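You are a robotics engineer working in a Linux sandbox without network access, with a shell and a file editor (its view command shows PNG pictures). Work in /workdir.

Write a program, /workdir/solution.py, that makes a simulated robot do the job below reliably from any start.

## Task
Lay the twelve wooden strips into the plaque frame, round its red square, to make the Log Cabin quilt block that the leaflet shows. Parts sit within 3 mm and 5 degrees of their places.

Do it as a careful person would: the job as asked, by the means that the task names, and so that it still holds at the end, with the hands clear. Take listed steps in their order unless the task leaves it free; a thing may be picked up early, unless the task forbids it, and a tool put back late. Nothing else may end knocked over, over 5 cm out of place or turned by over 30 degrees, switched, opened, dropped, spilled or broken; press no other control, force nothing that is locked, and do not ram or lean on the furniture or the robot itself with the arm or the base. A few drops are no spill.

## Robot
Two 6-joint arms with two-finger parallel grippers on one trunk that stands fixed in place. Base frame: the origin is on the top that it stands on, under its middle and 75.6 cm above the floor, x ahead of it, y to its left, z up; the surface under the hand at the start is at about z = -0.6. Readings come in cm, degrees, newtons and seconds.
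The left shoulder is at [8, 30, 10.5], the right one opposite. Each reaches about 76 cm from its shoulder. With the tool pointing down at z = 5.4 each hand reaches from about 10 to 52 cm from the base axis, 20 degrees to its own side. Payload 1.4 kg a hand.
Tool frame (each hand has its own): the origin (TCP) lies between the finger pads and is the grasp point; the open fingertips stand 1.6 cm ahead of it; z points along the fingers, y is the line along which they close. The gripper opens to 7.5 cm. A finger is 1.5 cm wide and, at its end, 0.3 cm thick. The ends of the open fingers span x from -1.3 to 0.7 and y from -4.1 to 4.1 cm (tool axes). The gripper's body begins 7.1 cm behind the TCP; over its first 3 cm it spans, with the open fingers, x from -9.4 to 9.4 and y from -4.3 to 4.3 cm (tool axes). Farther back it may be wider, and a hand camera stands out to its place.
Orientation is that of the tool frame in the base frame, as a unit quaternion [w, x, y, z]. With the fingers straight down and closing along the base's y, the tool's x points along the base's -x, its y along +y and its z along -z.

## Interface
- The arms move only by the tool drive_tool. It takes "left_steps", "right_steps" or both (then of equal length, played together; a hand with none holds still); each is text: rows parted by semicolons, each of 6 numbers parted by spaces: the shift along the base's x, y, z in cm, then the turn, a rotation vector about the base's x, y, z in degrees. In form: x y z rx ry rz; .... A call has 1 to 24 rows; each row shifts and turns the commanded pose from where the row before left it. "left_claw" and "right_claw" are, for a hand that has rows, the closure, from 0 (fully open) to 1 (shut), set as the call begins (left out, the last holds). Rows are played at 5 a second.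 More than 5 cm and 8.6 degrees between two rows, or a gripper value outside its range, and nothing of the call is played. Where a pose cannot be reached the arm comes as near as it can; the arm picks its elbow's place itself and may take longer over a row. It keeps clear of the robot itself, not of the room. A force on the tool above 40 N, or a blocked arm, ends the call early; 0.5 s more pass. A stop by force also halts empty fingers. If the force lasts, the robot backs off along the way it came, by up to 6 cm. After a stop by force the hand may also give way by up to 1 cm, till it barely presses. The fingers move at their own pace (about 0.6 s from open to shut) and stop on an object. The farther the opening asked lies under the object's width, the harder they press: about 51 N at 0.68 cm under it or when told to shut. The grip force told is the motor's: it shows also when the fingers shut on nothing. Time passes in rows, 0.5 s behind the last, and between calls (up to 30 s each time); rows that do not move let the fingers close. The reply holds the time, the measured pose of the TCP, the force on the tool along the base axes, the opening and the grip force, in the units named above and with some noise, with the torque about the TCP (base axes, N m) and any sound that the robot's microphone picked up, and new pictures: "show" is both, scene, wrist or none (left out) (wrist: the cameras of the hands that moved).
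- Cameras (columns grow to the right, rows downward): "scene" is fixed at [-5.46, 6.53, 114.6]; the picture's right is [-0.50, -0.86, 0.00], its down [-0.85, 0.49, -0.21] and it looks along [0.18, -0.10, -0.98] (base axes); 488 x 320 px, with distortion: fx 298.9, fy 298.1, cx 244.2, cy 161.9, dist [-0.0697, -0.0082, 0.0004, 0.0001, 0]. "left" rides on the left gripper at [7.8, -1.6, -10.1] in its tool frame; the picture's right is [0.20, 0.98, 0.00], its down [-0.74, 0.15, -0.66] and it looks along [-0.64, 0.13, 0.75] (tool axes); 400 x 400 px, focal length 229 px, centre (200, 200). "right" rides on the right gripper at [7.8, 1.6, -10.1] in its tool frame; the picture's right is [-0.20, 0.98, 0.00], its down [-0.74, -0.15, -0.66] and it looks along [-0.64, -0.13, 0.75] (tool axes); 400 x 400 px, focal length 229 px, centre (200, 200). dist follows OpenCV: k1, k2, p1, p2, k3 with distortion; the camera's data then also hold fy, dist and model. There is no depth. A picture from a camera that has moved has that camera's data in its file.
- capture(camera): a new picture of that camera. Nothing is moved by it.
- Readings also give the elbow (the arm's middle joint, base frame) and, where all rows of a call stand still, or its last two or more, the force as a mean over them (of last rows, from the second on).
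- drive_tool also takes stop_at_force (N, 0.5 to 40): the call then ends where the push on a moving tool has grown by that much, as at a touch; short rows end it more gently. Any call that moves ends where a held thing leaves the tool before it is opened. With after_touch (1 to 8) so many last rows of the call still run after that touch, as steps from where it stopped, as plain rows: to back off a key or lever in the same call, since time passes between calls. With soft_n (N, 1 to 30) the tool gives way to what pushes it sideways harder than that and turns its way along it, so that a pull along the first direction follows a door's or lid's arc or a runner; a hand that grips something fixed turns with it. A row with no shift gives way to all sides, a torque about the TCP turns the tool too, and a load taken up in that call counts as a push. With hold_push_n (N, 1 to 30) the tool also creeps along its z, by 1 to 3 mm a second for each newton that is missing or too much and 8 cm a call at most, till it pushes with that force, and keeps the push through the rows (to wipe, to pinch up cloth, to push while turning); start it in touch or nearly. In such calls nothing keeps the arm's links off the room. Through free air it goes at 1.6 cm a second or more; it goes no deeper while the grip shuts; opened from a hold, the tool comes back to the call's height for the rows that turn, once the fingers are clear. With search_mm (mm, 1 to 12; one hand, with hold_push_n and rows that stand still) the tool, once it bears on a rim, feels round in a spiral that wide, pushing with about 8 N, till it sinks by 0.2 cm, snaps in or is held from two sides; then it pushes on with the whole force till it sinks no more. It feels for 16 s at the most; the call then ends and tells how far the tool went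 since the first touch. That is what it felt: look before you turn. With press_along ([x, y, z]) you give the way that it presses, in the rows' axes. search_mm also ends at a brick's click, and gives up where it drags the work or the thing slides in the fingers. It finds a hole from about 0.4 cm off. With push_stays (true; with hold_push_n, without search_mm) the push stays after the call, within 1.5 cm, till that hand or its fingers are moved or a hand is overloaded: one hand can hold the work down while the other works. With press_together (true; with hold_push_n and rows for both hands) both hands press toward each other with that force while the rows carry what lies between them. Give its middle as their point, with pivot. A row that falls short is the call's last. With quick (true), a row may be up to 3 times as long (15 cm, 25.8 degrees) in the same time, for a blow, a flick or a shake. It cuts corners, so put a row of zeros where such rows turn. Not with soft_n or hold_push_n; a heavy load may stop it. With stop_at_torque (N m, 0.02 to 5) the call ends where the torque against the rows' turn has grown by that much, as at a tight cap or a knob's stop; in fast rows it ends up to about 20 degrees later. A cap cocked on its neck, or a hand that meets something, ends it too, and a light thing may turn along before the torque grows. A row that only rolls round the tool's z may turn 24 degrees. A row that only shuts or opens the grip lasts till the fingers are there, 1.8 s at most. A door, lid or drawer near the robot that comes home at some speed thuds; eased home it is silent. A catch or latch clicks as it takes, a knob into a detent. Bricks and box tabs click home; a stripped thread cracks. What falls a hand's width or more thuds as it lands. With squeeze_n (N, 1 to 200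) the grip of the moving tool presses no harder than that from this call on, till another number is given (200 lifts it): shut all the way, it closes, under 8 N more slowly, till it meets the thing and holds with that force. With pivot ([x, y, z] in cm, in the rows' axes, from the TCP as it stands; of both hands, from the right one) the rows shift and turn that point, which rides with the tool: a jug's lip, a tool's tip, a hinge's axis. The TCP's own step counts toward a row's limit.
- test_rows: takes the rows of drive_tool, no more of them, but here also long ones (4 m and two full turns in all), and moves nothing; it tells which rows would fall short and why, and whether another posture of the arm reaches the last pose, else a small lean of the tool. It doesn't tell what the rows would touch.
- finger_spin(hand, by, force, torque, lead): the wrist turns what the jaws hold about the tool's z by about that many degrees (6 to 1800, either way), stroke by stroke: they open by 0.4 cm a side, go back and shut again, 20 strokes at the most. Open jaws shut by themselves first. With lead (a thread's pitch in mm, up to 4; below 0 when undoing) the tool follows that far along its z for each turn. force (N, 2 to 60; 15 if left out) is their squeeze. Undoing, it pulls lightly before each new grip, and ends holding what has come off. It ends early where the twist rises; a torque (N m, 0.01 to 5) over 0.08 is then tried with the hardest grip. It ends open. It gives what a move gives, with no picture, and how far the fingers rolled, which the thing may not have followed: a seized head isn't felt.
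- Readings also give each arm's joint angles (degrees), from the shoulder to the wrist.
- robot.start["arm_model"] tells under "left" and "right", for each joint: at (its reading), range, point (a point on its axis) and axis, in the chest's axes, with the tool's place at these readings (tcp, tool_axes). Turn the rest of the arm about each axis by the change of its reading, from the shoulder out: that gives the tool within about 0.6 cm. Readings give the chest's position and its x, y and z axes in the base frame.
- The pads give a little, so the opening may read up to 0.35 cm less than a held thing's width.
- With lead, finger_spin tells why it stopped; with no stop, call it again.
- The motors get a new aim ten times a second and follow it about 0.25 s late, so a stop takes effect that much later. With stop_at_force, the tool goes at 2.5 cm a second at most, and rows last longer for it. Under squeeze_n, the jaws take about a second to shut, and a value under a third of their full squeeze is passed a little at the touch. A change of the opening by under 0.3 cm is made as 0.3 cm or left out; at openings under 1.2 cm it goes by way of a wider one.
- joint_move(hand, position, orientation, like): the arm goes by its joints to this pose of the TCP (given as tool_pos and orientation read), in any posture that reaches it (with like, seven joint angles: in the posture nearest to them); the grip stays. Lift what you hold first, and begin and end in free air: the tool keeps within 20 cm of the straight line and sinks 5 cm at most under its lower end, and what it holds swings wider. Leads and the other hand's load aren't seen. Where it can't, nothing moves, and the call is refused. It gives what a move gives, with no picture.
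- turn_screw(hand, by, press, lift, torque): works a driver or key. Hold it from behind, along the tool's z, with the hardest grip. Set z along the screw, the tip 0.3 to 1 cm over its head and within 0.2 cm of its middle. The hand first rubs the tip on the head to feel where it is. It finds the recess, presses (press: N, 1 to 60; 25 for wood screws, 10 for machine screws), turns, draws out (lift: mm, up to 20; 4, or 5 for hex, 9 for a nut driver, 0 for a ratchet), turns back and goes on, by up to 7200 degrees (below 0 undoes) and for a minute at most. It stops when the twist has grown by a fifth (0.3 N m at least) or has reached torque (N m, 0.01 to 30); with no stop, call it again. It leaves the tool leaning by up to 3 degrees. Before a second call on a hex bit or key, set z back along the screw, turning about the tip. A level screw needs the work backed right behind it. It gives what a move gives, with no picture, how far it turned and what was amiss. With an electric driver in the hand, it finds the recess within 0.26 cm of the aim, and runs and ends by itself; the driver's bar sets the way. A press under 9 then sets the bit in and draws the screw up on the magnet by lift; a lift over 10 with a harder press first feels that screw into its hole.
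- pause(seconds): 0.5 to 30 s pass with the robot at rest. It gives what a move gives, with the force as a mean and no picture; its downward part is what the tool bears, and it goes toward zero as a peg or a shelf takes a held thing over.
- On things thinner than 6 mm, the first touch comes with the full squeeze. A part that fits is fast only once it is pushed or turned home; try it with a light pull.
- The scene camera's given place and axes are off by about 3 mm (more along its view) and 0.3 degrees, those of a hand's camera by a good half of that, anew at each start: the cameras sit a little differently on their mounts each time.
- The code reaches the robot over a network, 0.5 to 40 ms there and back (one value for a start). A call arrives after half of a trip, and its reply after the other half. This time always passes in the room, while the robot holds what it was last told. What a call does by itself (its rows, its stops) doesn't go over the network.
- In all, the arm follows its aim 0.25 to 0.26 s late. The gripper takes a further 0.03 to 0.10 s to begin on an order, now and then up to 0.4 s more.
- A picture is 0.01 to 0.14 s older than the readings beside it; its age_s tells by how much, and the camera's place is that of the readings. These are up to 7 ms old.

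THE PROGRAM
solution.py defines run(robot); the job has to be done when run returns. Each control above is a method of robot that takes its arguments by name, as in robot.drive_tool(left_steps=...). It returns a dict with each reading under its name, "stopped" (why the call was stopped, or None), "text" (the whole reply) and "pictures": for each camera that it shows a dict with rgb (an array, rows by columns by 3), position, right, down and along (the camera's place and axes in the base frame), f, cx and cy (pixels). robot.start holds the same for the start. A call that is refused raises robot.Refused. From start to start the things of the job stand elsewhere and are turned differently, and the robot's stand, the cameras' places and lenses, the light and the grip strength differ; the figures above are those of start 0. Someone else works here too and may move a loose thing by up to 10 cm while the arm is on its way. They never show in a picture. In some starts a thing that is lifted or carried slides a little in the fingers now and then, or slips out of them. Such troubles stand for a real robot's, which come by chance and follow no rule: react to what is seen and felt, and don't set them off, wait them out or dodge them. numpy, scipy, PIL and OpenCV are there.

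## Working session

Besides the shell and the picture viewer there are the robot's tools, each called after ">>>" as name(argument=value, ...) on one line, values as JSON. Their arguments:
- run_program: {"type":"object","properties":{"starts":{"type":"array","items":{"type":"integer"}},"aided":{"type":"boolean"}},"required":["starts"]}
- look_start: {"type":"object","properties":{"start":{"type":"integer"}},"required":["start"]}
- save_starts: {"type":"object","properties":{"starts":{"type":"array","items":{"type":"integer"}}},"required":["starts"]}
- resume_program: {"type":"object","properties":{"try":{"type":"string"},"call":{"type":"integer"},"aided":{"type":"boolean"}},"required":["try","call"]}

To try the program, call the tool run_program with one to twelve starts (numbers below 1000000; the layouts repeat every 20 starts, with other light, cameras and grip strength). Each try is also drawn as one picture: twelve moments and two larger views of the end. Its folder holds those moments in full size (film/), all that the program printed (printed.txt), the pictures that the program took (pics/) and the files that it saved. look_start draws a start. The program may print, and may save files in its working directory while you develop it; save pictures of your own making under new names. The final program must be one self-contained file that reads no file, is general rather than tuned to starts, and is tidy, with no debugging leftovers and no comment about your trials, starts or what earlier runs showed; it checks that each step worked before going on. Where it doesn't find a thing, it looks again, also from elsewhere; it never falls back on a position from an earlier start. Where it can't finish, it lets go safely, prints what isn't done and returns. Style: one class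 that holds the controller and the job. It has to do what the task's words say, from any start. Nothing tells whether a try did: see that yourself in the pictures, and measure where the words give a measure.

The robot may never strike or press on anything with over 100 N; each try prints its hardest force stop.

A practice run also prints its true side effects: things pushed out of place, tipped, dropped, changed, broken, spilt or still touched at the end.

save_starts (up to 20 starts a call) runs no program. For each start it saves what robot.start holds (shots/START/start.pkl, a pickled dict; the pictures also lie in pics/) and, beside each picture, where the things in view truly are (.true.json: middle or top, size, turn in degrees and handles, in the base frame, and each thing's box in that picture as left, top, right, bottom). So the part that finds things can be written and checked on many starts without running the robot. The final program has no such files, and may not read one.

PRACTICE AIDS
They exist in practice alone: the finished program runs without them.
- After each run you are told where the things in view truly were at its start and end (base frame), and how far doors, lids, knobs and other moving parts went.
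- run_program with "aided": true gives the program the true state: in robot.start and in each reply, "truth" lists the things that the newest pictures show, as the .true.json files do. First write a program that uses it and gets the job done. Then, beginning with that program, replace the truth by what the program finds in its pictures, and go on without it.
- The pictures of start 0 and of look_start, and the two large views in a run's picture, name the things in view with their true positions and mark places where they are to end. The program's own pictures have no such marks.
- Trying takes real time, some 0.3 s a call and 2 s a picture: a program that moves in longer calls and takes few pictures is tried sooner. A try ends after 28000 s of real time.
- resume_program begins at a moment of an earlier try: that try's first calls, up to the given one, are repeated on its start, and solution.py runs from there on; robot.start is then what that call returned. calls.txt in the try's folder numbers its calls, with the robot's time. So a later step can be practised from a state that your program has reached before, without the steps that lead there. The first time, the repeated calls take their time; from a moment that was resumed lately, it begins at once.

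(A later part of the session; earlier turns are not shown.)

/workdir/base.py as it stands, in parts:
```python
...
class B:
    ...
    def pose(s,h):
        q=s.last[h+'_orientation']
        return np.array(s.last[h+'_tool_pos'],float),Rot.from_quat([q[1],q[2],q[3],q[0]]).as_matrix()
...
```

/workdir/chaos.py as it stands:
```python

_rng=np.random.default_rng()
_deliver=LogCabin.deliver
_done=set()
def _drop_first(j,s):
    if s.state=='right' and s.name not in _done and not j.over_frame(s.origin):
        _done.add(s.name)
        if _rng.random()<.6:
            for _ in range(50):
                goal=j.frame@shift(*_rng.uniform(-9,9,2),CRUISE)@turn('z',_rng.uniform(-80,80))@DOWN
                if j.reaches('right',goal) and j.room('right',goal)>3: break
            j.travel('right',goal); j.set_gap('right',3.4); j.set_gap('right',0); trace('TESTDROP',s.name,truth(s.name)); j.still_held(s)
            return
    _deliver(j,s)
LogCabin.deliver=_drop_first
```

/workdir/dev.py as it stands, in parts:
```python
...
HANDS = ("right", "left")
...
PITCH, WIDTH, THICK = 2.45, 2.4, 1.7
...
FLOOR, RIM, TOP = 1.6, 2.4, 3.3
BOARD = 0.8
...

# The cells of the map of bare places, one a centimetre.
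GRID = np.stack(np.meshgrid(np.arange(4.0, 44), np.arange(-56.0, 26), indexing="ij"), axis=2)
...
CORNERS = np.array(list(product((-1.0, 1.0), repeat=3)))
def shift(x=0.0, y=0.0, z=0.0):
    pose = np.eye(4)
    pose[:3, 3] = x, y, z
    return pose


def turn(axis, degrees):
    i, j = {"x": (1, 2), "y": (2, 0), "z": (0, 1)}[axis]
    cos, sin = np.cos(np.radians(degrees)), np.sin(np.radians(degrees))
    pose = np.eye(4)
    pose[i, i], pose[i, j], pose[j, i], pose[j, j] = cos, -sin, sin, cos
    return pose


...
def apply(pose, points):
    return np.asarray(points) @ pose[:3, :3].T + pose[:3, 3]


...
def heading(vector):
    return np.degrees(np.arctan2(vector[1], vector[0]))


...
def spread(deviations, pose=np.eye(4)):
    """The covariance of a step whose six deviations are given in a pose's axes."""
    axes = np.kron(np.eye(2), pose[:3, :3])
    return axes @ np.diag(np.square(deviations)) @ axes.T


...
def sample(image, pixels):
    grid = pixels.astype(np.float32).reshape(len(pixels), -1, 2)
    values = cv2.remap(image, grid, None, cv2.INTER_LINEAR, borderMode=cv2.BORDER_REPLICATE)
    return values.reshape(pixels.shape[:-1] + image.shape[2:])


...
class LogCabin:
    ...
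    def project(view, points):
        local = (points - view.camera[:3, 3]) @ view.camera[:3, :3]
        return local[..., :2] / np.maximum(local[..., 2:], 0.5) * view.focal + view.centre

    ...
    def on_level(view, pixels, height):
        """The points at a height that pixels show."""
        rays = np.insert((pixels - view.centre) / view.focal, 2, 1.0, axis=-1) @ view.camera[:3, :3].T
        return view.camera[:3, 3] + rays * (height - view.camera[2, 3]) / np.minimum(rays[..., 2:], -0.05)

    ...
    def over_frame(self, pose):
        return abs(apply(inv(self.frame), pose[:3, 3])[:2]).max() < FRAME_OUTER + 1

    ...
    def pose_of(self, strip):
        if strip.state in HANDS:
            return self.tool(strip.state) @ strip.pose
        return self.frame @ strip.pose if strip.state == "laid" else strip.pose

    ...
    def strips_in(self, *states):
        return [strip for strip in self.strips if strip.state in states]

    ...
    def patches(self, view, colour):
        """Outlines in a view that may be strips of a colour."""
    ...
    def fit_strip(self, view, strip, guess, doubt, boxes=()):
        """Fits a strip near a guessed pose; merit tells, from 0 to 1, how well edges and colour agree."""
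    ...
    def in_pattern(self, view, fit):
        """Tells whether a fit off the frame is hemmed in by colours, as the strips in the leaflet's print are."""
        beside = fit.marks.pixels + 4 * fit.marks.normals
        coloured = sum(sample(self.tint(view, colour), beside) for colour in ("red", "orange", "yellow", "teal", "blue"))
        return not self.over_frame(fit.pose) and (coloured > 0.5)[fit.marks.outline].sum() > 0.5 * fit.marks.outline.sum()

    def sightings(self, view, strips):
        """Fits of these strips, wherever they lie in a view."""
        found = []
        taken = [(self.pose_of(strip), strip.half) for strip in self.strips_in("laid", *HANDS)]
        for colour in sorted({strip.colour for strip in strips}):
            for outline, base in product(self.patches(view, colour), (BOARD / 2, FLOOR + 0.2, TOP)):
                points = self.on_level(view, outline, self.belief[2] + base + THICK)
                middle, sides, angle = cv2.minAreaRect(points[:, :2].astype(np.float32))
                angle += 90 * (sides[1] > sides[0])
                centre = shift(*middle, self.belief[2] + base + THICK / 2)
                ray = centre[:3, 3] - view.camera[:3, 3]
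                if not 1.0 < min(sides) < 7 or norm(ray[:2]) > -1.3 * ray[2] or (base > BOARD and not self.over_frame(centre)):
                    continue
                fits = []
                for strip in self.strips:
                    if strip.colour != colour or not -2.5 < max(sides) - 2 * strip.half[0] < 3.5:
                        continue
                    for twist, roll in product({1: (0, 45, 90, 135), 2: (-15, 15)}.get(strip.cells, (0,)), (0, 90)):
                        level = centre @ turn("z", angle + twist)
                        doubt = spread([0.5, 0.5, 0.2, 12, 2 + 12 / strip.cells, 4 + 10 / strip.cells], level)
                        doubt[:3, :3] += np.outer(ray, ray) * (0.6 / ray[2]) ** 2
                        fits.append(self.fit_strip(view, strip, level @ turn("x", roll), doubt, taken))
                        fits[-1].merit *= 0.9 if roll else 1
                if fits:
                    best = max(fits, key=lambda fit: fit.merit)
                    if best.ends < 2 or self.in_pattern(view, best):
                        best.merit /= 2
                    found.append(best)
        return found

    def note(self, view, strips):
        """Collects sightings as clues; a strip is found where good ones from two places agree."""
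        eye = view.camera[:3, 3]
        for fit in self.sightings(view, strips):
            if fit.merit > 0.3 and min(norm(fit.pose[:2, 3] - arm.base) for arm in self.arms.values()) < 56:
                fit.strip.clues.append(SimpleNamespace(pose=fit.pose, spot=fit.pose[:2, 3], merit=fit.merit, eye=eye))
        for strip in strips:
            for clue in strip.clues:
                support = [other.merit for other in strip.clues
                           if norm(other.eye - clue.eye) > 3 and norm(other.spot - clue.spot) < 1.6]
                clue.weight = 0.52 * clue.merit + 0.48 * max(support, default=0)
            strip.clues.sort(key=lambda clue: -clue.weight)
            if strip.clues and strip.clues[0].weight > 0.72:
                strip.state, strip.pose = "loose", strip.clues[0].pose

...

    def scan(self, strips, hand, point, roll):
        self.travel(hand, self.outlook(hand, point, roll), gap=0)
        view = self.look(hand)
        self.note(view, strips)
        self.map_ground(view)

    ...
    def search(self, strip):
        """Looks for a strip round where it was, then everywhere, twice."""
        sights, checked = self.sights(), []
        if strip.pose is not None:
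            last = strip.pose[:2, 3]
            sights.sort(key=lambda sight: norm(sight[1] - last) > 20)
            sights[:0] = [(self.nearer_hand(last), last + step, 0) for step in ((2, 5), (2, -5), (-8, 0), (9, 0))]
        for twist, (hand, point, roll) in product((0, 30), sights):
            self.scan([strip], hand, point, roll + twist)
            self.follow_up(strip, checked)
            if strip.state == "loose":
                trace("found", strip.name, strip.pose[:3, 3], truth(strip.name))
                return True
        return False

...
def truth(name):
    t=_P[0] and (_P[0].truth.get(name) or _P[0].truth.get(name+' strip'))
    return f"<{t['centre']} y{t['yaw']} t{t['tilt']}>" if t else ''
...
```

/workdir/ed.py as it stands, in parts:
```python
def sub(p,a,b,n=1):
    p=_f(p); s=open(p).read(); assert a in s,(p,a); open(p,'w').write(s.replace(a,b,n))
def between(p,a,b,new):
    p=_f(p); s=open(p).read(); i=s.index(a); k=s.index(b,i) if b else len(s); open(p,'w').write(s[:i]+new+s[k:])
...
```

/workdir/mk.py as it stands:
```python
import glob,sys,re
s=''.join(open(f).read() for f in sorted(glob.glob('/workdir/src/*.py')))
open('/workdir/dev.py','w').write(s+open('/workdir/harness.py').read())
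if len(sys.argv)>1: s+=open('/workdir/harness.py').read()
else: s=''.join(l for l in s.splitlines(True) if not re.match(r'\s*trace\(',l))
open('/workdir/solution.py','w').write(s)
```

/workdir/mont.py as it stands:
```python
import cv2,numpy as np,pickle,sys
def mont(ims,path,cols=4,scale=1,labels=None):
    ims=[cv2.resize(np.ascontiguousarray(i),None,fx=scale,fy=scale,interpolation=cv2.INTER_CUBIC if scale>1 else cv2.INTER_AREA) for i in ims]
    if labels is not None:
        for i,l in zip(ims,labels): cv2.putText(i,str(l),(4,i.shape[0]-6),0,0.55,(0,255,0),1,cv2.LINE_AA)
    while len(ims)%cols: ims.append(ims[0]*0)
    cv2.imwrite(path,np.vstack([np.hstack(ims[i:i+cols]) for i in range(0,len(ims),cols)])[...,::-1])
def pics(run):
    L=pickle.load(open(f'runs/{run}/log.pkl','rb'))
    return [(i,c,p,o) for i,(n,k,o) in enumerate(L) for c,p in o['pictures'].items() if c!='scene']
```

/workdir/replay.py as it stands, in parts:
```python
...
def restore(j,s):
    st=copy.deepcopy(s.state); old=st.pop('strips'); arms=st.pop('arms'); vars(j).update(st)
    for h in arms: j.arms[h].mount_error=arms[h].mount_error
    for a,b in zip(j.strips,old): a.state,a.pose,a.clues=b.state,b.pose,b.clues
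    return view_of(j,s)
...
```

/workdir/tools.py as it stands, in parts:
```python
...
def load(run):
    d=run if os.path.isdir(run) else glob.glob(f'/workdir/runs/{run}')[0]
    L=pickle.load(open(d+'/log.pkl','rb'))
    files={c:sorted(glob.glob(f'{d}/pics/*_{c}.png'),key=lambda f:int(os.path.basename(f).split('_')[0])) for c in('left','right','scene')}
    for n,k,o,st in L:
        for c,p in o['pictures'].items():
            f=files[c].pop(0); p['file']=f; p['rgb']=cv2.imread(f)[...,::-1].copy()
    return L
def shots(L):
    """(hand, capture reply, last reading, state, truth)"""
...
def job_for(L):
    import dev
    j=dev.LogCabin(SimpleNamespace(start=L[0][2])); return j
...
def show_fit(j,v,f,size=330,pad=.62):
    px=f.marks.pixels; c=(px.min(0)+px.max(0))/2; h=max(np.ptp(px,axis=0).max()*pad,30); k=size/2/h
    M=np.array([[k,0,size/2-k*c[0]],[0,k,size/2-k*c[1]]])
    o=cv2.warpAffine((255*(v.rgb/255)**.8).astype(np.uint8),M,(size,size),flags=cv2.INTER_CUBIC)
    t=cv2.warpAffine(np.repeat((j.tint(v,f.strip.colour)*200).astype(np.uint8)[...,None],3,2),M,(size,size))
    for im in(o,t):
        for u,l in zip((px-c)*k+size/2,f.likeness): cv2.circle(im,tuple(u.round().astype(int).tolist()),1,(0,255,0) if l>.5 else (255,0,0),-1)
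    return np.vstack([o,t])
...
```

View /workdir/v/a.png

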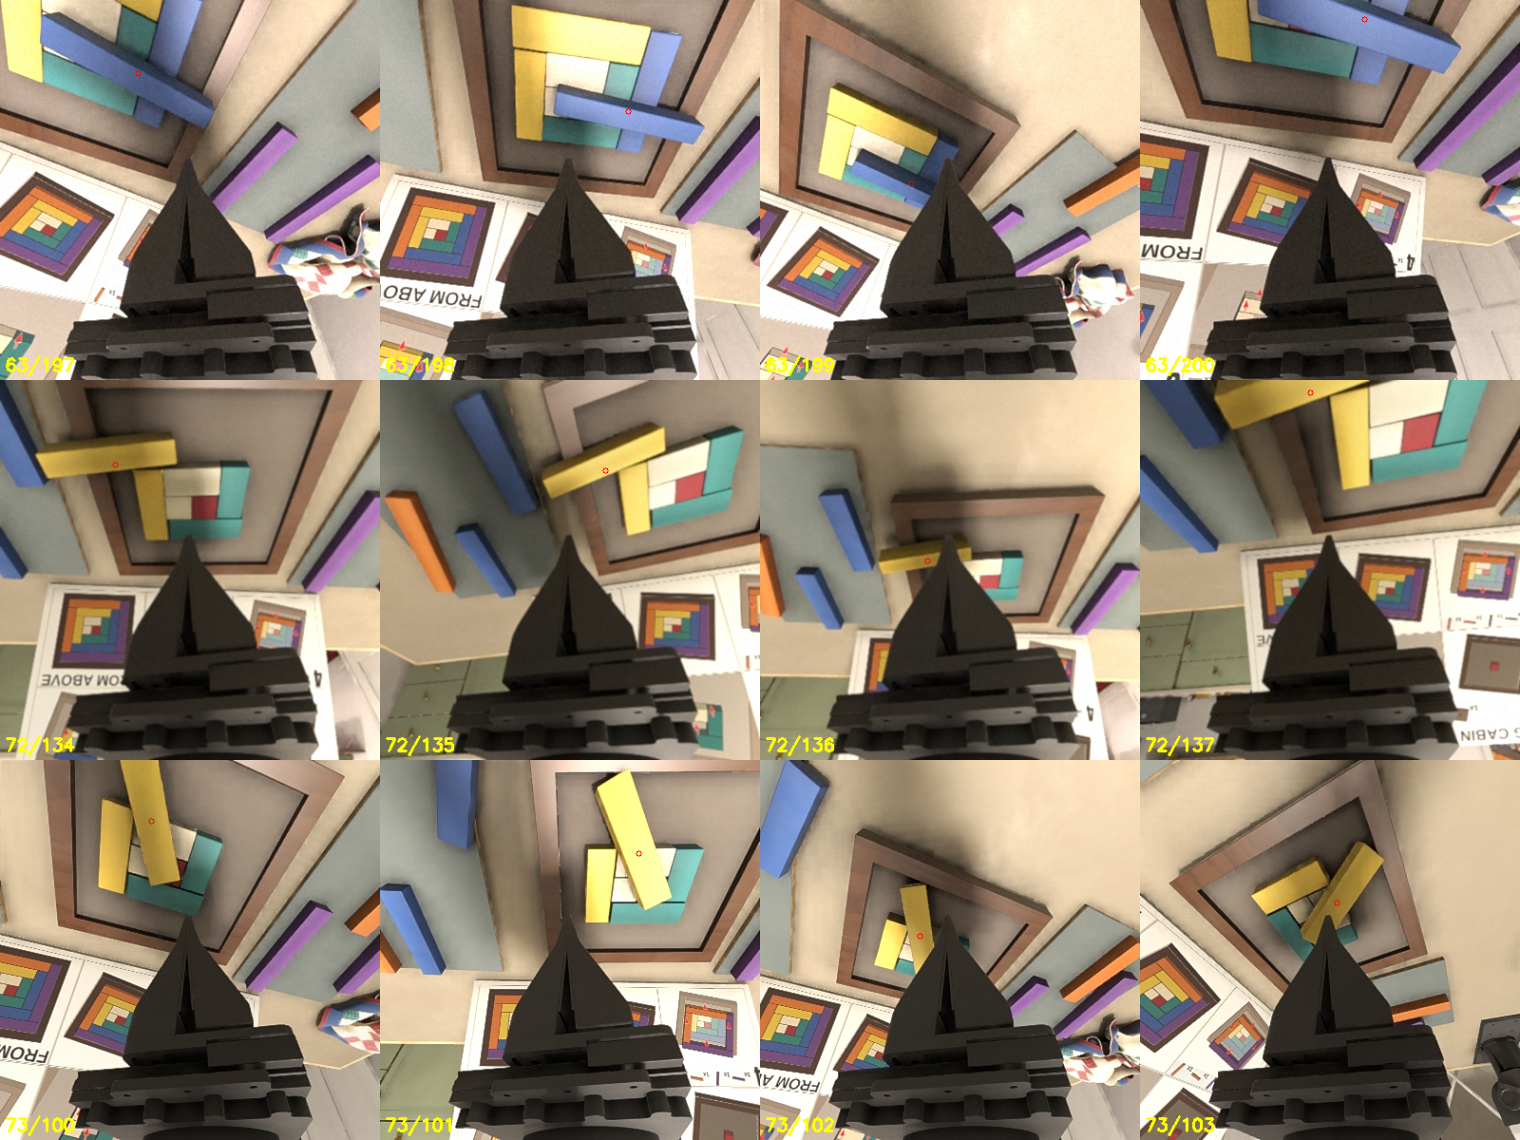

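```bash
cd /workdir && cp -r src src_014 && cat ed.py && python3 - <<'E'
from ed import *
between('40','    def sightings(self','    def note(self','''    def parts(self, view, outline, strip, centre):
        """The level poses in which a strip best fills a part of a patch that it shares with another."""
        patch = cv2.fillPoly(np.zeros(view.hidden.shape, np.float32), [outline], 1)
        middles = centre[:3, 3] + list(product(np.arange(-9, 9, 0.4), np.arange(-9, 9, 0.4), [0]))
        middles = middles[np.argsort(-sample(patch, self.project(view, middles)))[:800]]
        inside = np.array(list(product(np.linspace(-1, 1, 9), (-1, 0, 1), [0])))
        around = inside[abs(inside).max(axis=1) == 1]
        best = []
        for angle in range(0, 180, 6):
            filled, hemmed = (sample(patch, self.project(view, middles[:, None] + apply(turn("z", angle), points))).mean(axis=1)
                              for points in (inside * (strip.half - 0.4), around * (strip.half + 0.8)))
            scores = filled - 0.5 * hemmed
            best.append((scores.max(), shift(*middles[scores.argmax()]) @ turn("z", angle)))
        peaks = maximum_filter1d([score for score, _ in best], 7, mode="wrap")
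        return [pose for (score, pose), peak in zip(best, peaks) if score >= max(peak, 0.7)][:3]

    def fit_anew(self, view, strip, level):
        """Fits a strip, flat or on its side, from a rough level pose."""
        ray = level[:3, 3] - view.camera[:3, 3]
        doubt = spread([0.5, 0.5, 0.2, 12, 2 + 12 / strip.cells, 4 + 10 / strip.cells], level)
        doubt[:3, :3] += np.outer(ray, ray) * (0.6 / ray[2]) ** 2
        taken = [(self.pose_of(other), other.half) for other in self.strips_in("laid", *HANDS)]
        flat, on_side = (self.fit_strip(view, strip, level @ turn("x", roll), doubt, taken) for roll in (0, 90))
        on_side.merit *= 0.9
        return max(flat, on_side, key=lambda fit: fit.merit)

    def sightings(self, view, strips):
        """Fits of these strips, wherever they lie in a view."""
        found = []
        for colour in sorted({strip.colour for strip in strips}):
            for outline, base in product(self.patches(view, colour), (BOARD / 2, FLOOR + 0.2, TOP)):
                points = self.on_level(view, outline, self.belief[2] + base + THICK)
                middle, sides, angle = cv2.minAreaRect(points[:, :2].astype(np.float32))
                angle += 90 * (sides[1] > sides[0])
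                centre = shift(*middle, self.belief[2] + base + THICK / 2)
                ray = centre[:3, 3] - view.camera[:3, 3]
                if min(sides) < 1 or norm(ray[:2]) > -1.3 * ray[2] or (base > BOARD and not self.over_frame(centre)):
                    continue
                fits = [self.fit_anew(view, strip, centre @ turn("z", angle + twist)) for strip in self.strips
                        if strip.colour == colour and min(sides) < 7 and -2.5 < max(sides) - 2 * strip.half[0] < 3.5
                        for twist in {1: (0, 45, 90, 135), 2: (-15, 15)}.get(strip.cells, (0,))]
                if [strip.state for strip in strips] == ["lost"] and all(fit.merit < 0.6 for fit in fits):
                    fits += [self.fit_anew(view, strips[0], level) for level in self.parts(view, outline, strips[0], centre)]
                if fits:
                    best = max(fits, key=lambda fit: fit.merit)
                    if best.ends < 2 or self.in_pattern(view, best):
                        best.merit /= 2
                    found.append(best)
        return found

''')
E
export OMP_NUM_THREADS=1 OPENBLAS_NUM_THREADS=1; python3 mk.py && cat > q.py <<'E'
from tools import *; import dev,time; from replay import restore
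ims=[]
for run,name,ids in (('014_start63','long blue',range(197,215)),('014_start72','long yellow',range(134,152)),('014_start73','long yellow',range(100,118))):
    L=load(run); S=shots(L); j=job_for(L); s=[x for x in j.strips if x.name==name][0]; row=[]
    print(run,S[ids[0]].truth[name+' strip'])
    for i in ids:
        v=restore(j,S[i]); t=time.time(); F=[f for f in j.sightings(v,[s]) if f.strip is s]; t=time.time()-t
        if F:
            f=max(F,key=lambda f:f.merit)
            if f.merit>.2: print(i,'%.1fs'%t,'%.2f %.2f'%(f.merit,f.share),f.count,f.ends,f.pose[:3,3],'%.0f %.0f'%(dev.heading(f.pose[:,0]),np.degrees(np.arccos(abs(f.pose[2,2])))))
            if f.merit>.3 and len(row)<6: row.append(show_fit(j,v,f,260)[:260])
    ims.append(np.hstack(row+[np.zeros((260,260,3),np.uint8)]*(6-len(row))))
cv2.imwrite('v/a.png',np.vstack(ims)[...,::-1])
E
python3 q.py
```

```text
def sub(p,a,b,n=1):
    p=_f(p); s=open(p).read(); assert a in s,(p,a); open(p,'w').write(s.replace(a,b,n))
def between(p,a,b,new):
    p=_f(p); s=open(p).read(); i=s.index(a); k=s.index(b,i) if b else len(s); open(p,'w').write(s[:i]+new+s[k:])
def _f(p):
    import glob; return glob.glob(f'/workdir/src/{p}*.py')[0]
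014_start63 {'name': 'long blue strip', 'centre': [31.2, -14.8, 3.9], 'size': [12.2, 2.4, 1.7], 'yaw': 87.0, 'tilt': 90, 'foot_top_z': [2.7, 5.1]}
197 0.3s 0.67 0.74 85 2 [ 31.25 -14.76   4.08] 87 90
198 0.3s 0.71 0.79 74 2 [ 31.37 -14.88   3.96] 87 90
200 0.3s 0.40 0.73 62 2 [ 31.42 -14.62   3.98] 86 90
202 0.2s 0.40 0.79 61 1 [ 30.67 -14.79   4.83] 88 16
205 0.2s 0.38 0.60 36 2 [ 31.9  -15.69   1.96] 88 21
207 0.2s 0.68 0.75 89 2 [ 31.39 -14.86   3.98] 87 89
208 0.3s 0.31 0.82 22 0 [ 33.15 -15.92   2.25] 97 81
014_start72 {'name': 'long yellow strip', 'centre': [33.8, -24.4, 2.8], 'size': [9.8, 2.4, 1.7], 'yaw': -76.0, 'tilt': 90, 'foot_top_z': [1.0, 4.7]}
134 0.3s 0.76 0.85 88 2 [ 32.77 -24.56   3.32] 105 90
135 0.3s 0.68 0.75 83 2 [ 32.88 -24.93   2.96] 103 90
137 0.3s 0.47 0.94 44 1 [ 35.74 -21.77   2.75] 10 4
142 0.3s 0.31 0.70 55 1 [ 33.24 -24.84   2.16] 103 83
143 0.3s 0.70 0.70 79 2 [ 35.67 -21.82   3.21] 11 12
144 0.3s 0.74 0.74 79 2 [ 32.36 -24.65   3.47] 105 16
146 0.2s 0.40 0.81 53 1 [ 31.58 -25.1    4.12] 109 15
148 0.2s 0.67 0.74 82 2 [ 32.71 -24.65   3.04] 103 88
014_start73 {'name': 'long yellow strip', 'centre': [27.3, -16.9, 3.9], 'size': [9.8, 2.4, 1.7], 'yaw': 35.0, 'tilt': 17, 'foot_top_z': [1.6, 6.1]}
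100 0.2s 0.43 0.86 41 1 [ 26.8  -17.08   3.94] 33 9
101 0.2s 0.94 0.94 71 2 [ 26.89 -17.36   3.9 ] 35 15
102 0.3s 0.34 0.68 53 1 [ 26.51 -17.5    3.54] 31 9
103 0.2s 0.47 0.94 70 1 [ 27.   -17.35   3.87] 35 16
104 0.3s 0.85 0.85 62 2 [ 26.89 -17.33   3.93] 35 14
105 0.3s 0.91 0.91 64 2 [ 27.04 -17.33   3.7 ] 33 15
108 0.3s 0.82 0.82 89 2 [ 26.79 -17.05   3.93] 34 15
111 0.2s 0.42 0.84 56 1 [ 29.62 -19.85   2.83] 6 6
112 0.2s 0.37 0.56 66 2 [ 29.81 -19.3    2.19] 7 1
113 0.2s 0.84 0.84 63 2 [ 26.81 -17.5    3.9 ] 35 15
116 0.3s 0.86 0.86 64 2 [ 26.76 -17.19   3.99] 34 15
```

View /workdir/v/a.png

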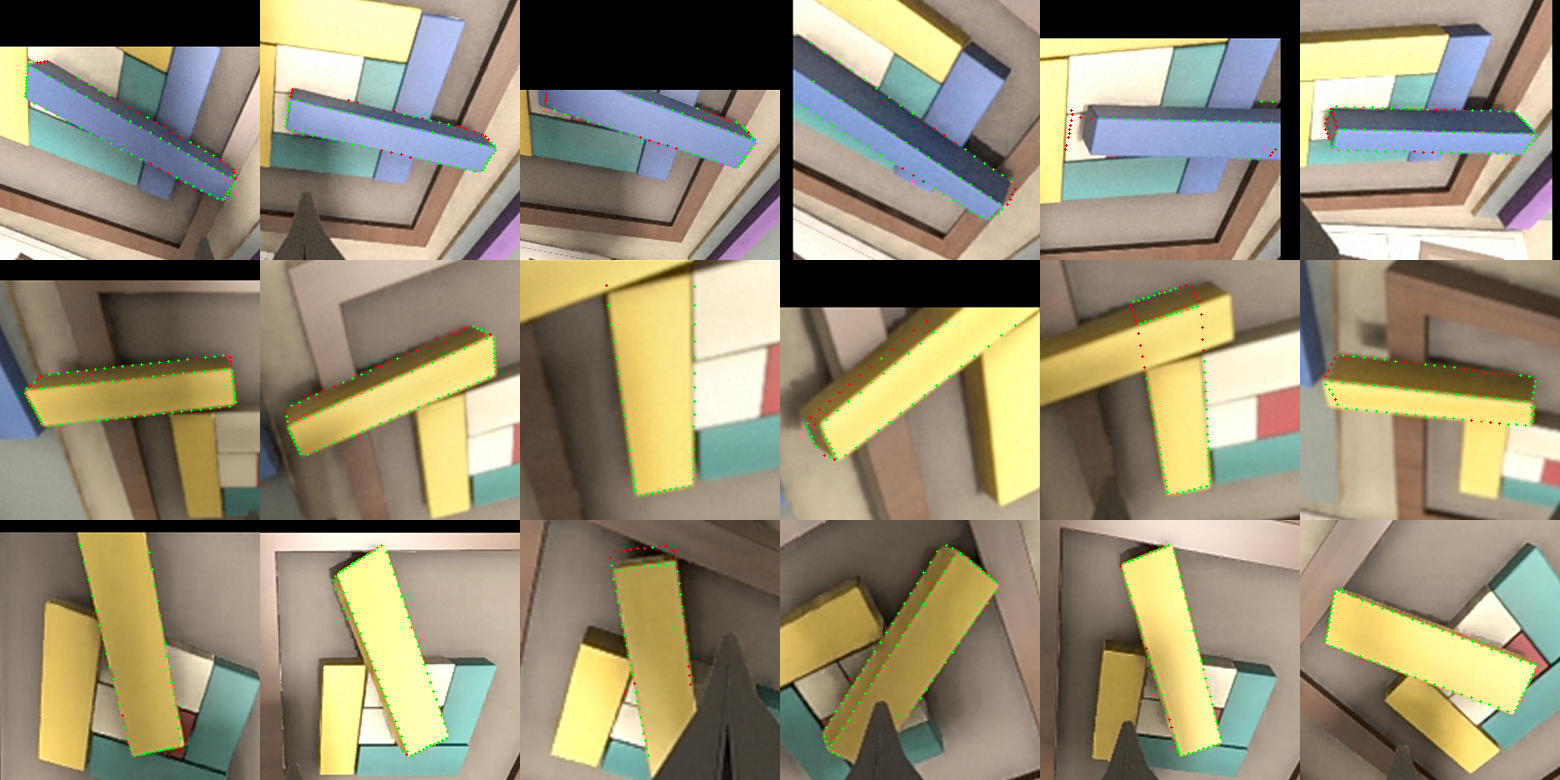

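```bash
cd /workdir && python3 - <<'E'
from ed import *
sub('40','''[outline], 1)
        middles =''','''[outline], 1)
        for other in self.strips_in("laid", "loose"):
            if other.colour == strip.colour:
                corners = self.project(view, apply(self.pose_of(other), CORNERS * other.half))
                patch *= cv2.fillPoly(np.ones_like(patch), [cv2.convexHull(corners.astype(np.int32))], 0.5)
        middles =''')
sub('40','''        on_side.merit *= 0.9
        return max(flat, on_side, key=lambda fit: fit.merit)
''','''        return on_side if 0.9 * on_side.merit > flat.merit else flat
''')
sub('40','''            if strip.clues and strip.clues[0].weight > 0.72:''','''            if strip.clues and strip.clues[0].weight > least:''')
sub('40','def note(self, view, strips):','def note(self, view, strips, least):')
sub('40','def scan(self, strips, hand, point, roll):','def scan(self, strips, hand, point, roll, least=SURE):')
sub('40','self.note(view, strips)','self.note(view, strips, least)')
sub('40','''        for twist, (hand, point, roll) in product((0, 30), sights):
            self.scan([strip], hand, point, roll + twist)''','''        for (twist, least), (hand, point, roll) in product(((0, SURE), (30, LIKELY)), sights):
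            self.scan([strip], hand, point, roll + twist, least)''')
sub('00','''# The cells of the map''','''# How well two sightings of a strip have to fit, at first and when it isn't found so.
SURE, LIKELY = 0.72, 0.58

# The cells of the map''')
E
export OMP_NUM_THREADS=1 OPENBLAS_NUM_THREADS=1; python3 mk.py; python3 q.py; cat sv.py
```

```text
014_start63 {'name': 'long blue strip', 'centre': [31.2, -14.8, 3.9], 'size': [12.2, 2.4, 1.7], 'yaw': 87.0, 'tilt': 90, 'foot_top_z': [2.7, 5.1]}
197 0.2s 0.74 0.74 86 2 [ 31.25 -14.76   4.08] 87 90
198 0.2s 0.79 0.79 74 2 [ 31.37 -14.88   3.96] 87 90
200 0.3s 0.45 0.73 62 2 [ 31.42 -14.62   3.98] 86 90
202 0.2s 0.44 0.87 51 1 [ 31.43 -14.74   3.88] 87 89
205 0.2s 0.38 0.60 36 2 [ 31.9  -15.69   1.96] 88 21
207 0.2s 0.75 0.75 89 2 [ 31.39 -14.86   3.98] 87 89
213 0.2s 0.24 0.34 70 2 [40.9  22.    0.43] 27 90
014_start72 {'name': 'long yellow strip', 'centre': [33.8, -24.4, 2.8], 'size': [9.8, 2.4, 1.7], 'yaw': -76.0, 'tilt': 90, 'foot_top_z': [1.0, 4.7]}
134 0.2s 0.85 0.85 88 2 [ 32.77 -24.56   3.32] 105 90
135 0.2s 0.75 0.75 83 2 [ 32.88 -24.93   2.96] 103 90
137 0.2s 0.22 0.80 40 1 [ 34.5  -26.18  -0.51] 102 16
142 0.2s 0.35 0.70 55 1 [ 33.24 -24.84   2.16] 103 83
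143 0.2s 0.75 0.75 81 2 [ 32.86 -24.8    2.99] 103 90
144 0.2s 0.82 0.82 80 2 [ 32.57 -24.63   3.13] 106 88
146 0.3s 0.40 0.81 53 1 [ 31.58 -25.1    4.12] 109 15
148 0.2s 0.74 0.74 87 2 [ 32.73 -24.67   3.04] 103 88
014_start73 {'name': 'long yellow strip', 'centre': [27.3, -16.9, 3.9], 'size': [9.8, 2.4, 1.7], 'yaw': 35.0, 'tilt': 17, 'foot_top_z': [1.6, 6.1]}
100 0.2s 0.43 0.86 41 1 [ 26.8  -17.08   3.94] 33 9
101 0.2s 0.94 0.94 71 2 [ 26.89 -17.36   3.9 ] 35 15
102 0.2s 0.34 0.68 53 1 [ 26.51 -17.5    3.54] 31 9
103 0.2s 0.47 0.94 70 1 [ 27.   -17.35   3.87] 35 16
104 0.2s 0.85 0.85 62 2 [ 26.89 -17.33   3.93] 35 14
105 0.2s 0.88 0.88 63 2 [ 27.03 -17.32   3.71] 33 15
108 0.2s 0.82 0.82 89 2 [ 26.79 -17.05   3.93] 34 15
111 0.2s 0.42 0.84 56 1 [ 29.62 -19.85   2.83] 6 6
112 0.2s 0.33 0.67 51 1 [ 26.78 -17.55   2.72] 31 10
113 0.2s 0.84 0.84 63 2 [ 26.81 -17.5    3.9 ] 35 15
116 0.2s 0.84 0.84 66 2 [ 26.77 -17.19   3.98] 34 15
from tools import *; import dev,re; from dev import *; from replay import restore
from multiprocessing import Pool
def runs(first='007'): return list({d.split('_')[1]:d for d in sorted(glob.glob('runs/*')) if d[5:8]>=first and d[5:8]!='009' and os.path.exists(d+'/log.pkl')}.values())
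def one(d):
    cv2.setNumThreads(1); dev.trace=lambda *a:None; L=load(d); S=shots(L); j=job_for(L); R=[]
    last=int(re.search(r'p(\d+)\] survey',open(d+'/trace.txt').read())[1])
    for i in range(10,last+1):
        v=restore(j,S[i])
        for f in j.sightings(v,j.strips):
            t=S[i].truth.get(f.strip.name+' strip')
            if t and f.merit>.3: R.append(dict(run=d[5:],i=i,name=f.strip.name,merit=f.merit,good=norm(f.pose[:2,3]-t['centre'][:2])<1.8,err=f.pose[:3,3]-t['centre'],im=show_fit(j,v,f,220,1.2)[:220] if f.merit>.5 else None))
    return R
if __name__=='__main__':
    D=runs(*sys.argv[1:]); R=sum(Pool(2).map(one,D),[]); pickle.dump(R,open('sv.pkl','wb'))
    for n,*_ in BLOCK:
        best=[max([0]+[r['merit'] for r in R if r['run']==d[5:] and r['name']==n and r['good']]) for d in D]
        print(n.ljust(13),'best true',np.percentile(best,[0,10,25,50]),'false',np.array(sorted([r['merit'] for r in R if r['name']==n and not r['good']])[::-1][:4]))
```

```bash
cd /workdir && export OMP_NUM_THREADS=1 OPENBLAS_NUM_THREADS=1; time python3 sv.py 012; tail -3 runs/014_start61/trace.txt | cut -c1-200; cat runs/014_start61/printed.txt | tail -3
```

```text
[c895 p233] frame right 0.95 119 [ 23.41 -14.24  -0.1  -11.16] [ 0.02 -0.04 -0.01  0.19  0.1   0.03] <[23.5, -14.2, 1.5] y-11.0 t0>
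[c895 p233] laid long purple 0.92 0.92 60 2 [ 0.01 -0.05  0.03 -0.05 -0.04 -0.08] free [] <[30.7, -15.7, 2.9] y-101.0 t173>
[c896 p233] real 990.96 cpu 38.69
All twelve strips are in their places.multiprocessing.pool.RemoteTraceback: 
"""
Traceback (most recent call last):
  File "/workdir/sv.py", line 5, in one
    cv2.setNumThreads(1); dev.trace=lambda *a:None; L=load(d); S=shots(L); j=job_for(L); R=[]
                                                                             ~~~~~~~^^^
  File "/workdir/tools.py", line 25, in job_for
    j=dev.LogCabin(SimpleNamespace(start=L[0][2])); return j
  File "/workdir/dev.py", line 176, in __init__
    self.arms = {hand: self.make_arm(hand) for hand in HANDS}
                       ~~~~~~~~~~~~~^^^^^^
  File "/workdir/dev.py", line 198, in make_arm
    camera = self.camera_pose(self.reading["pictures"][hand])
                              ~~~~~~~~~~~~~~~~~~~~~~~~^^^^^^
KeyError: 'right'
"""

The above exception was the direct cause of the following exception:

Traceback (most recent call last):
  File "/workdir/sv.py", line 14, in <module>
    D=runs(*sys.argv[1:]); R=sum(Pool(2).map(one,D),[]); pickle.dump(R,open('sv.pkl','wb'))
                                 ~~~~~~~~~~~^^^^^^^
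KeyError: 'right'

real	2m4.666s
user	3m34.135s
sys	0m1.025s
```

View /workdir/runs/014_start61/film.png

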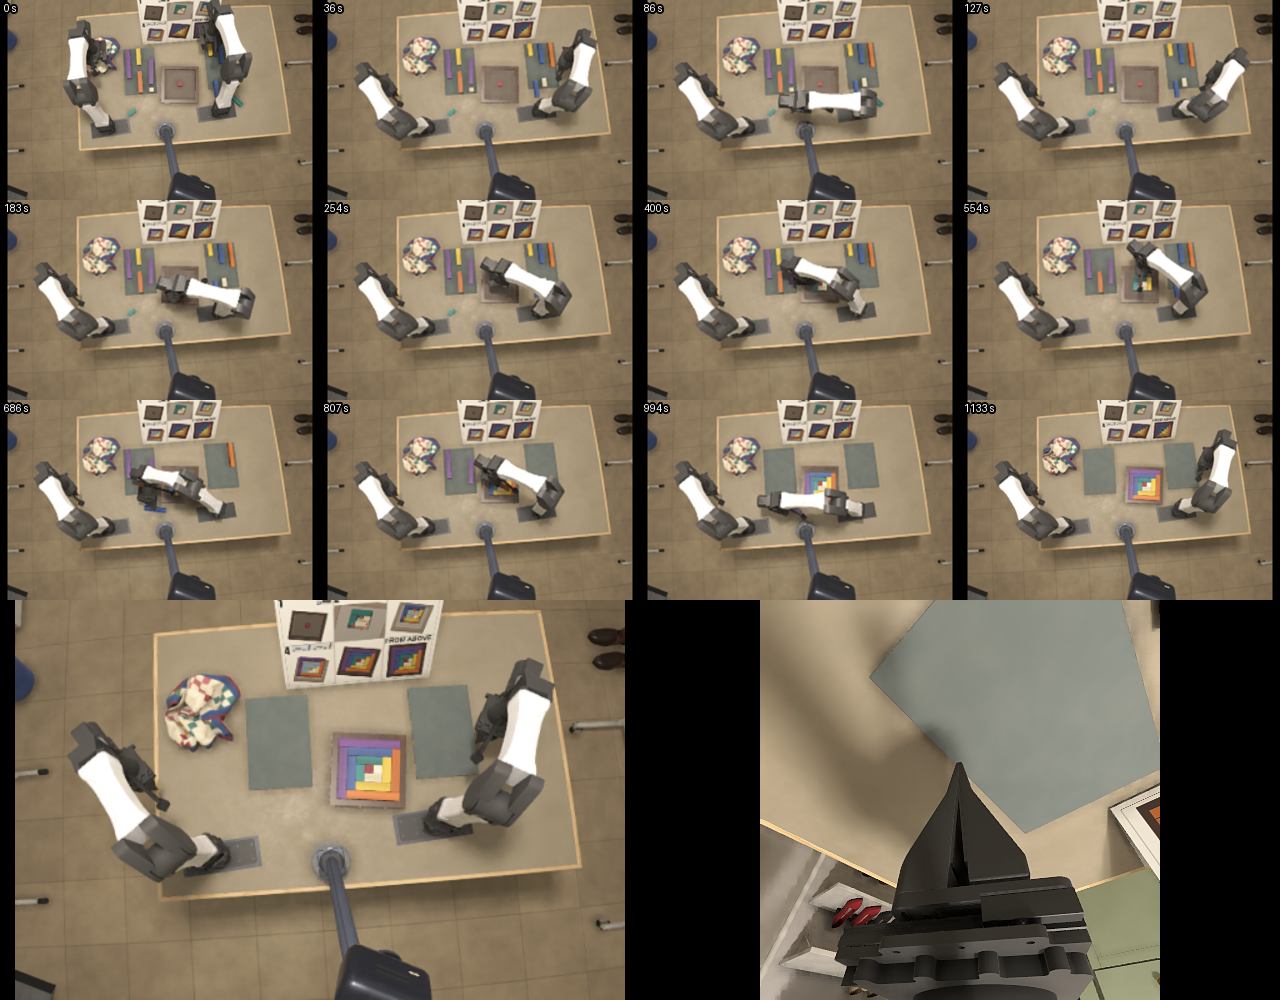

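```bash
cd /workdir && export OMP_NUM_THREADS=1 OPENBLAS_NUM_THREADS=1; sed -i "s/d\[5:8\]!='009'/d[5:8] not in('009','013')/" sv.py; time python3 sv.py 012
```

```text
short cream   best true [0.92 0.95 0.97 0.98] false [0.89 0.77 0.72 0.7 ]
long cream    best true [0.91 0.94 0.96 0.97] false [0.91 0.79 0.75 0.64]
short teal    best true [0.84 0.89 0.93 0.93] false [0.62 0.6  0.52 0.47]
long teal     best true [0.8  0.87 0.91 0.93] false [0.93 0.93 0.93]
short yellow  best true [0.86 0.9  0.92 0.94] false [0.48 0.48 0.47 0.46]
long yellow   best true [0.88 0.92 0.93 0.95] false [0.47 0.43]
short blue    best true [0.87 0.87 0.91 0.94] false [0.49 0.49 0.49 0.49]
long blue     best true [0.9  0.91 0.95 0.96] false [0.47 0.39]
short orange  best true [0.89 0.95 0.96 0.96] false [0.72 0.54 0.51 0.5 ]
long orange   best true [0.69 0.86 0.9  0.94] false [0.92 0.91 0.48 0.3 ]
short purple  best true [0.87 0.89 0.9  0.92] false [0.48 0.48 0.48 0.48]
long purple   best true [0.88 0.9  0.92 0.94] false [0.84 0.49 0.48 0.48]
real	2m21.722s
user	4m18.797s
sys	0m1.314s
```

```bash
cd /workdir && python3 - <<'E'
import pickle,numpy as np,cv2
R=pickle.load(open('sv.pkl','rb')); F=sorted([r for r in R if not r['good'] and r['merit']>.55],key=lambda r:-r['merit'])[:21]
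for r in F: print(r['run'],r['i'],r['name'],round(r['merit'],2),r['err'].round(1))
ims=[r['im'] for r in F]; ims+=[ims[0]*0]*(21-len(ims))
cv2.imwrite('v/a.png',np.vstack([np.hstack(ims[i:i+7]) for i in(0,7,14)])[...,::-1])
E
```

```text
012_start48 37 long teal 0.93 [-1.6 -0.8 -0.3]
012_start48 41 long teal 0.93 [-1.5 -1.  -0.1]
012_start48 38 long teal 0.93 [-1.8 -1.2 -0.7]
012_start48 37 long orange 0.92 [-1.8 -1.1 -0.4]
012_start48 30 long orange 0.91 [-1.6 -1.  -0.9]
012_start48 37 long cream 0.91 [-1.7 -0.9 -0.3]
012_start42 30 short cream 0.89 [ -1.3 -46.3   0.2]
012_start49 33 long purple 0.84 [ -2.9 -14.8   0.7]
014_start67 39 long cream 0.79 [-49.4   9.1  -1.1]
012_start58 36 short cream 0.77 [ -4.3 -41.1  -0.5]
012_start43 36 long cream 0.75 [19.6  1.   0.9]
012_start47 37 short cream 0.72 [  2.3 -50.2  -0.2]
012_start43 13 short orange 0.72 [20.3 -1.6  0.1]
012_start48 16 short cream 0.7 [11.  34.  -1.3]
014_start61 43 short cream 0.7 [ -3.1 -41.2  -0.3]
012_start40 20 short cream 0.7 [11.3 19.1  0.5]
014_start73 36 short cream 0.68 [ -2.1 -44.    0.2]
012_start50 42 short cream 0.67 [-22.  -29.4  -0.1]
014_start72 16 short cream 0.67 [ 8.  33.1 -0.6]
012_start49 20 short cream 0.66 [12.8 31.4 -0.1]
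012_start42 20 short cream 0.66 [ 4.1 29.   0.9]
```

View /workdir/v/a.png

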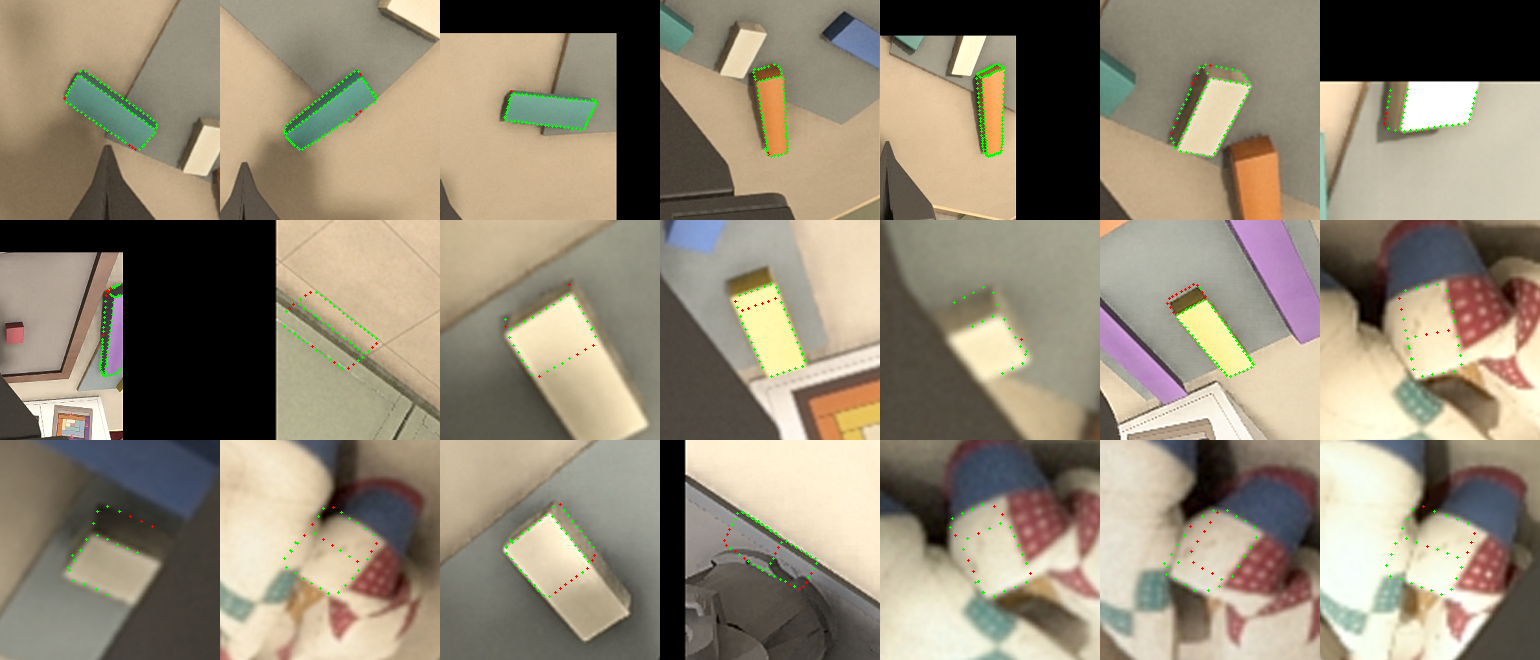

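```bash
cd /workdir && python3 - <<'E'
from ed import *
sub('40','''        return on_side if 0.9 * on_side.merit > flat.merit else flat
''','''        on_side.merit *= 1 if self.over_frame(level) else 0.9
        return max(flat, on_side, key=lambda fit: fit.merit)
''')
sub('00','0.72, 0.58','0.72, 0.64')
E
cat mkr.py; python3 mk.py dbg; cat chaos.py >> solution.py; python3 -m py_compile solution.py
```

```text
import os,sys,base64,zlib
os.system('python3 mk.py dbg')
from tools import *; import dev; from replay import restore
run,call,code=sys.argv[1],int(sys.argv[2]),sys.argv[3]
L=load(run); S=shots(L[:call+1]); j=job_for(L)
for s in S[10:]:
    v=restore(j,s)
    if not j.strips_in('left','right'): j.map_ground(v)
nxt=shots(L)[len(S)]; 
if len(sys.argv)>4: restore(j,nxt)
st={a:b for a,b in vars(j).items() if a not in('robot','reading')}
st['arms']['left'].resting=True
blob=base64.b64encode(zlib.compress(pickle.dumps(st)))
open('solution.py','a').write(f'''
import base64,zlib
def _init(j,robot):
    j.robot=robot; vars(j).update(_pk.loads(zlib.decompress(base64.b64decode({blob!r})))); j.reading=robot.pause(seconds=0.5)
    for s in j.strips: s.checked=s.state=='laid'
def _survey(j):
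    s=next(x for x in j.strips if x.state!='laid')
    exec({code!r},dict(globals(),j=j,s=s))
LogCabin.__init__=_init; LogCabin.calibrate=lambda j:True; LogCabin.survey=_survey
''')
print([(s.name,s.state) for s in j.strips if s.state!='laid'][:2])
```

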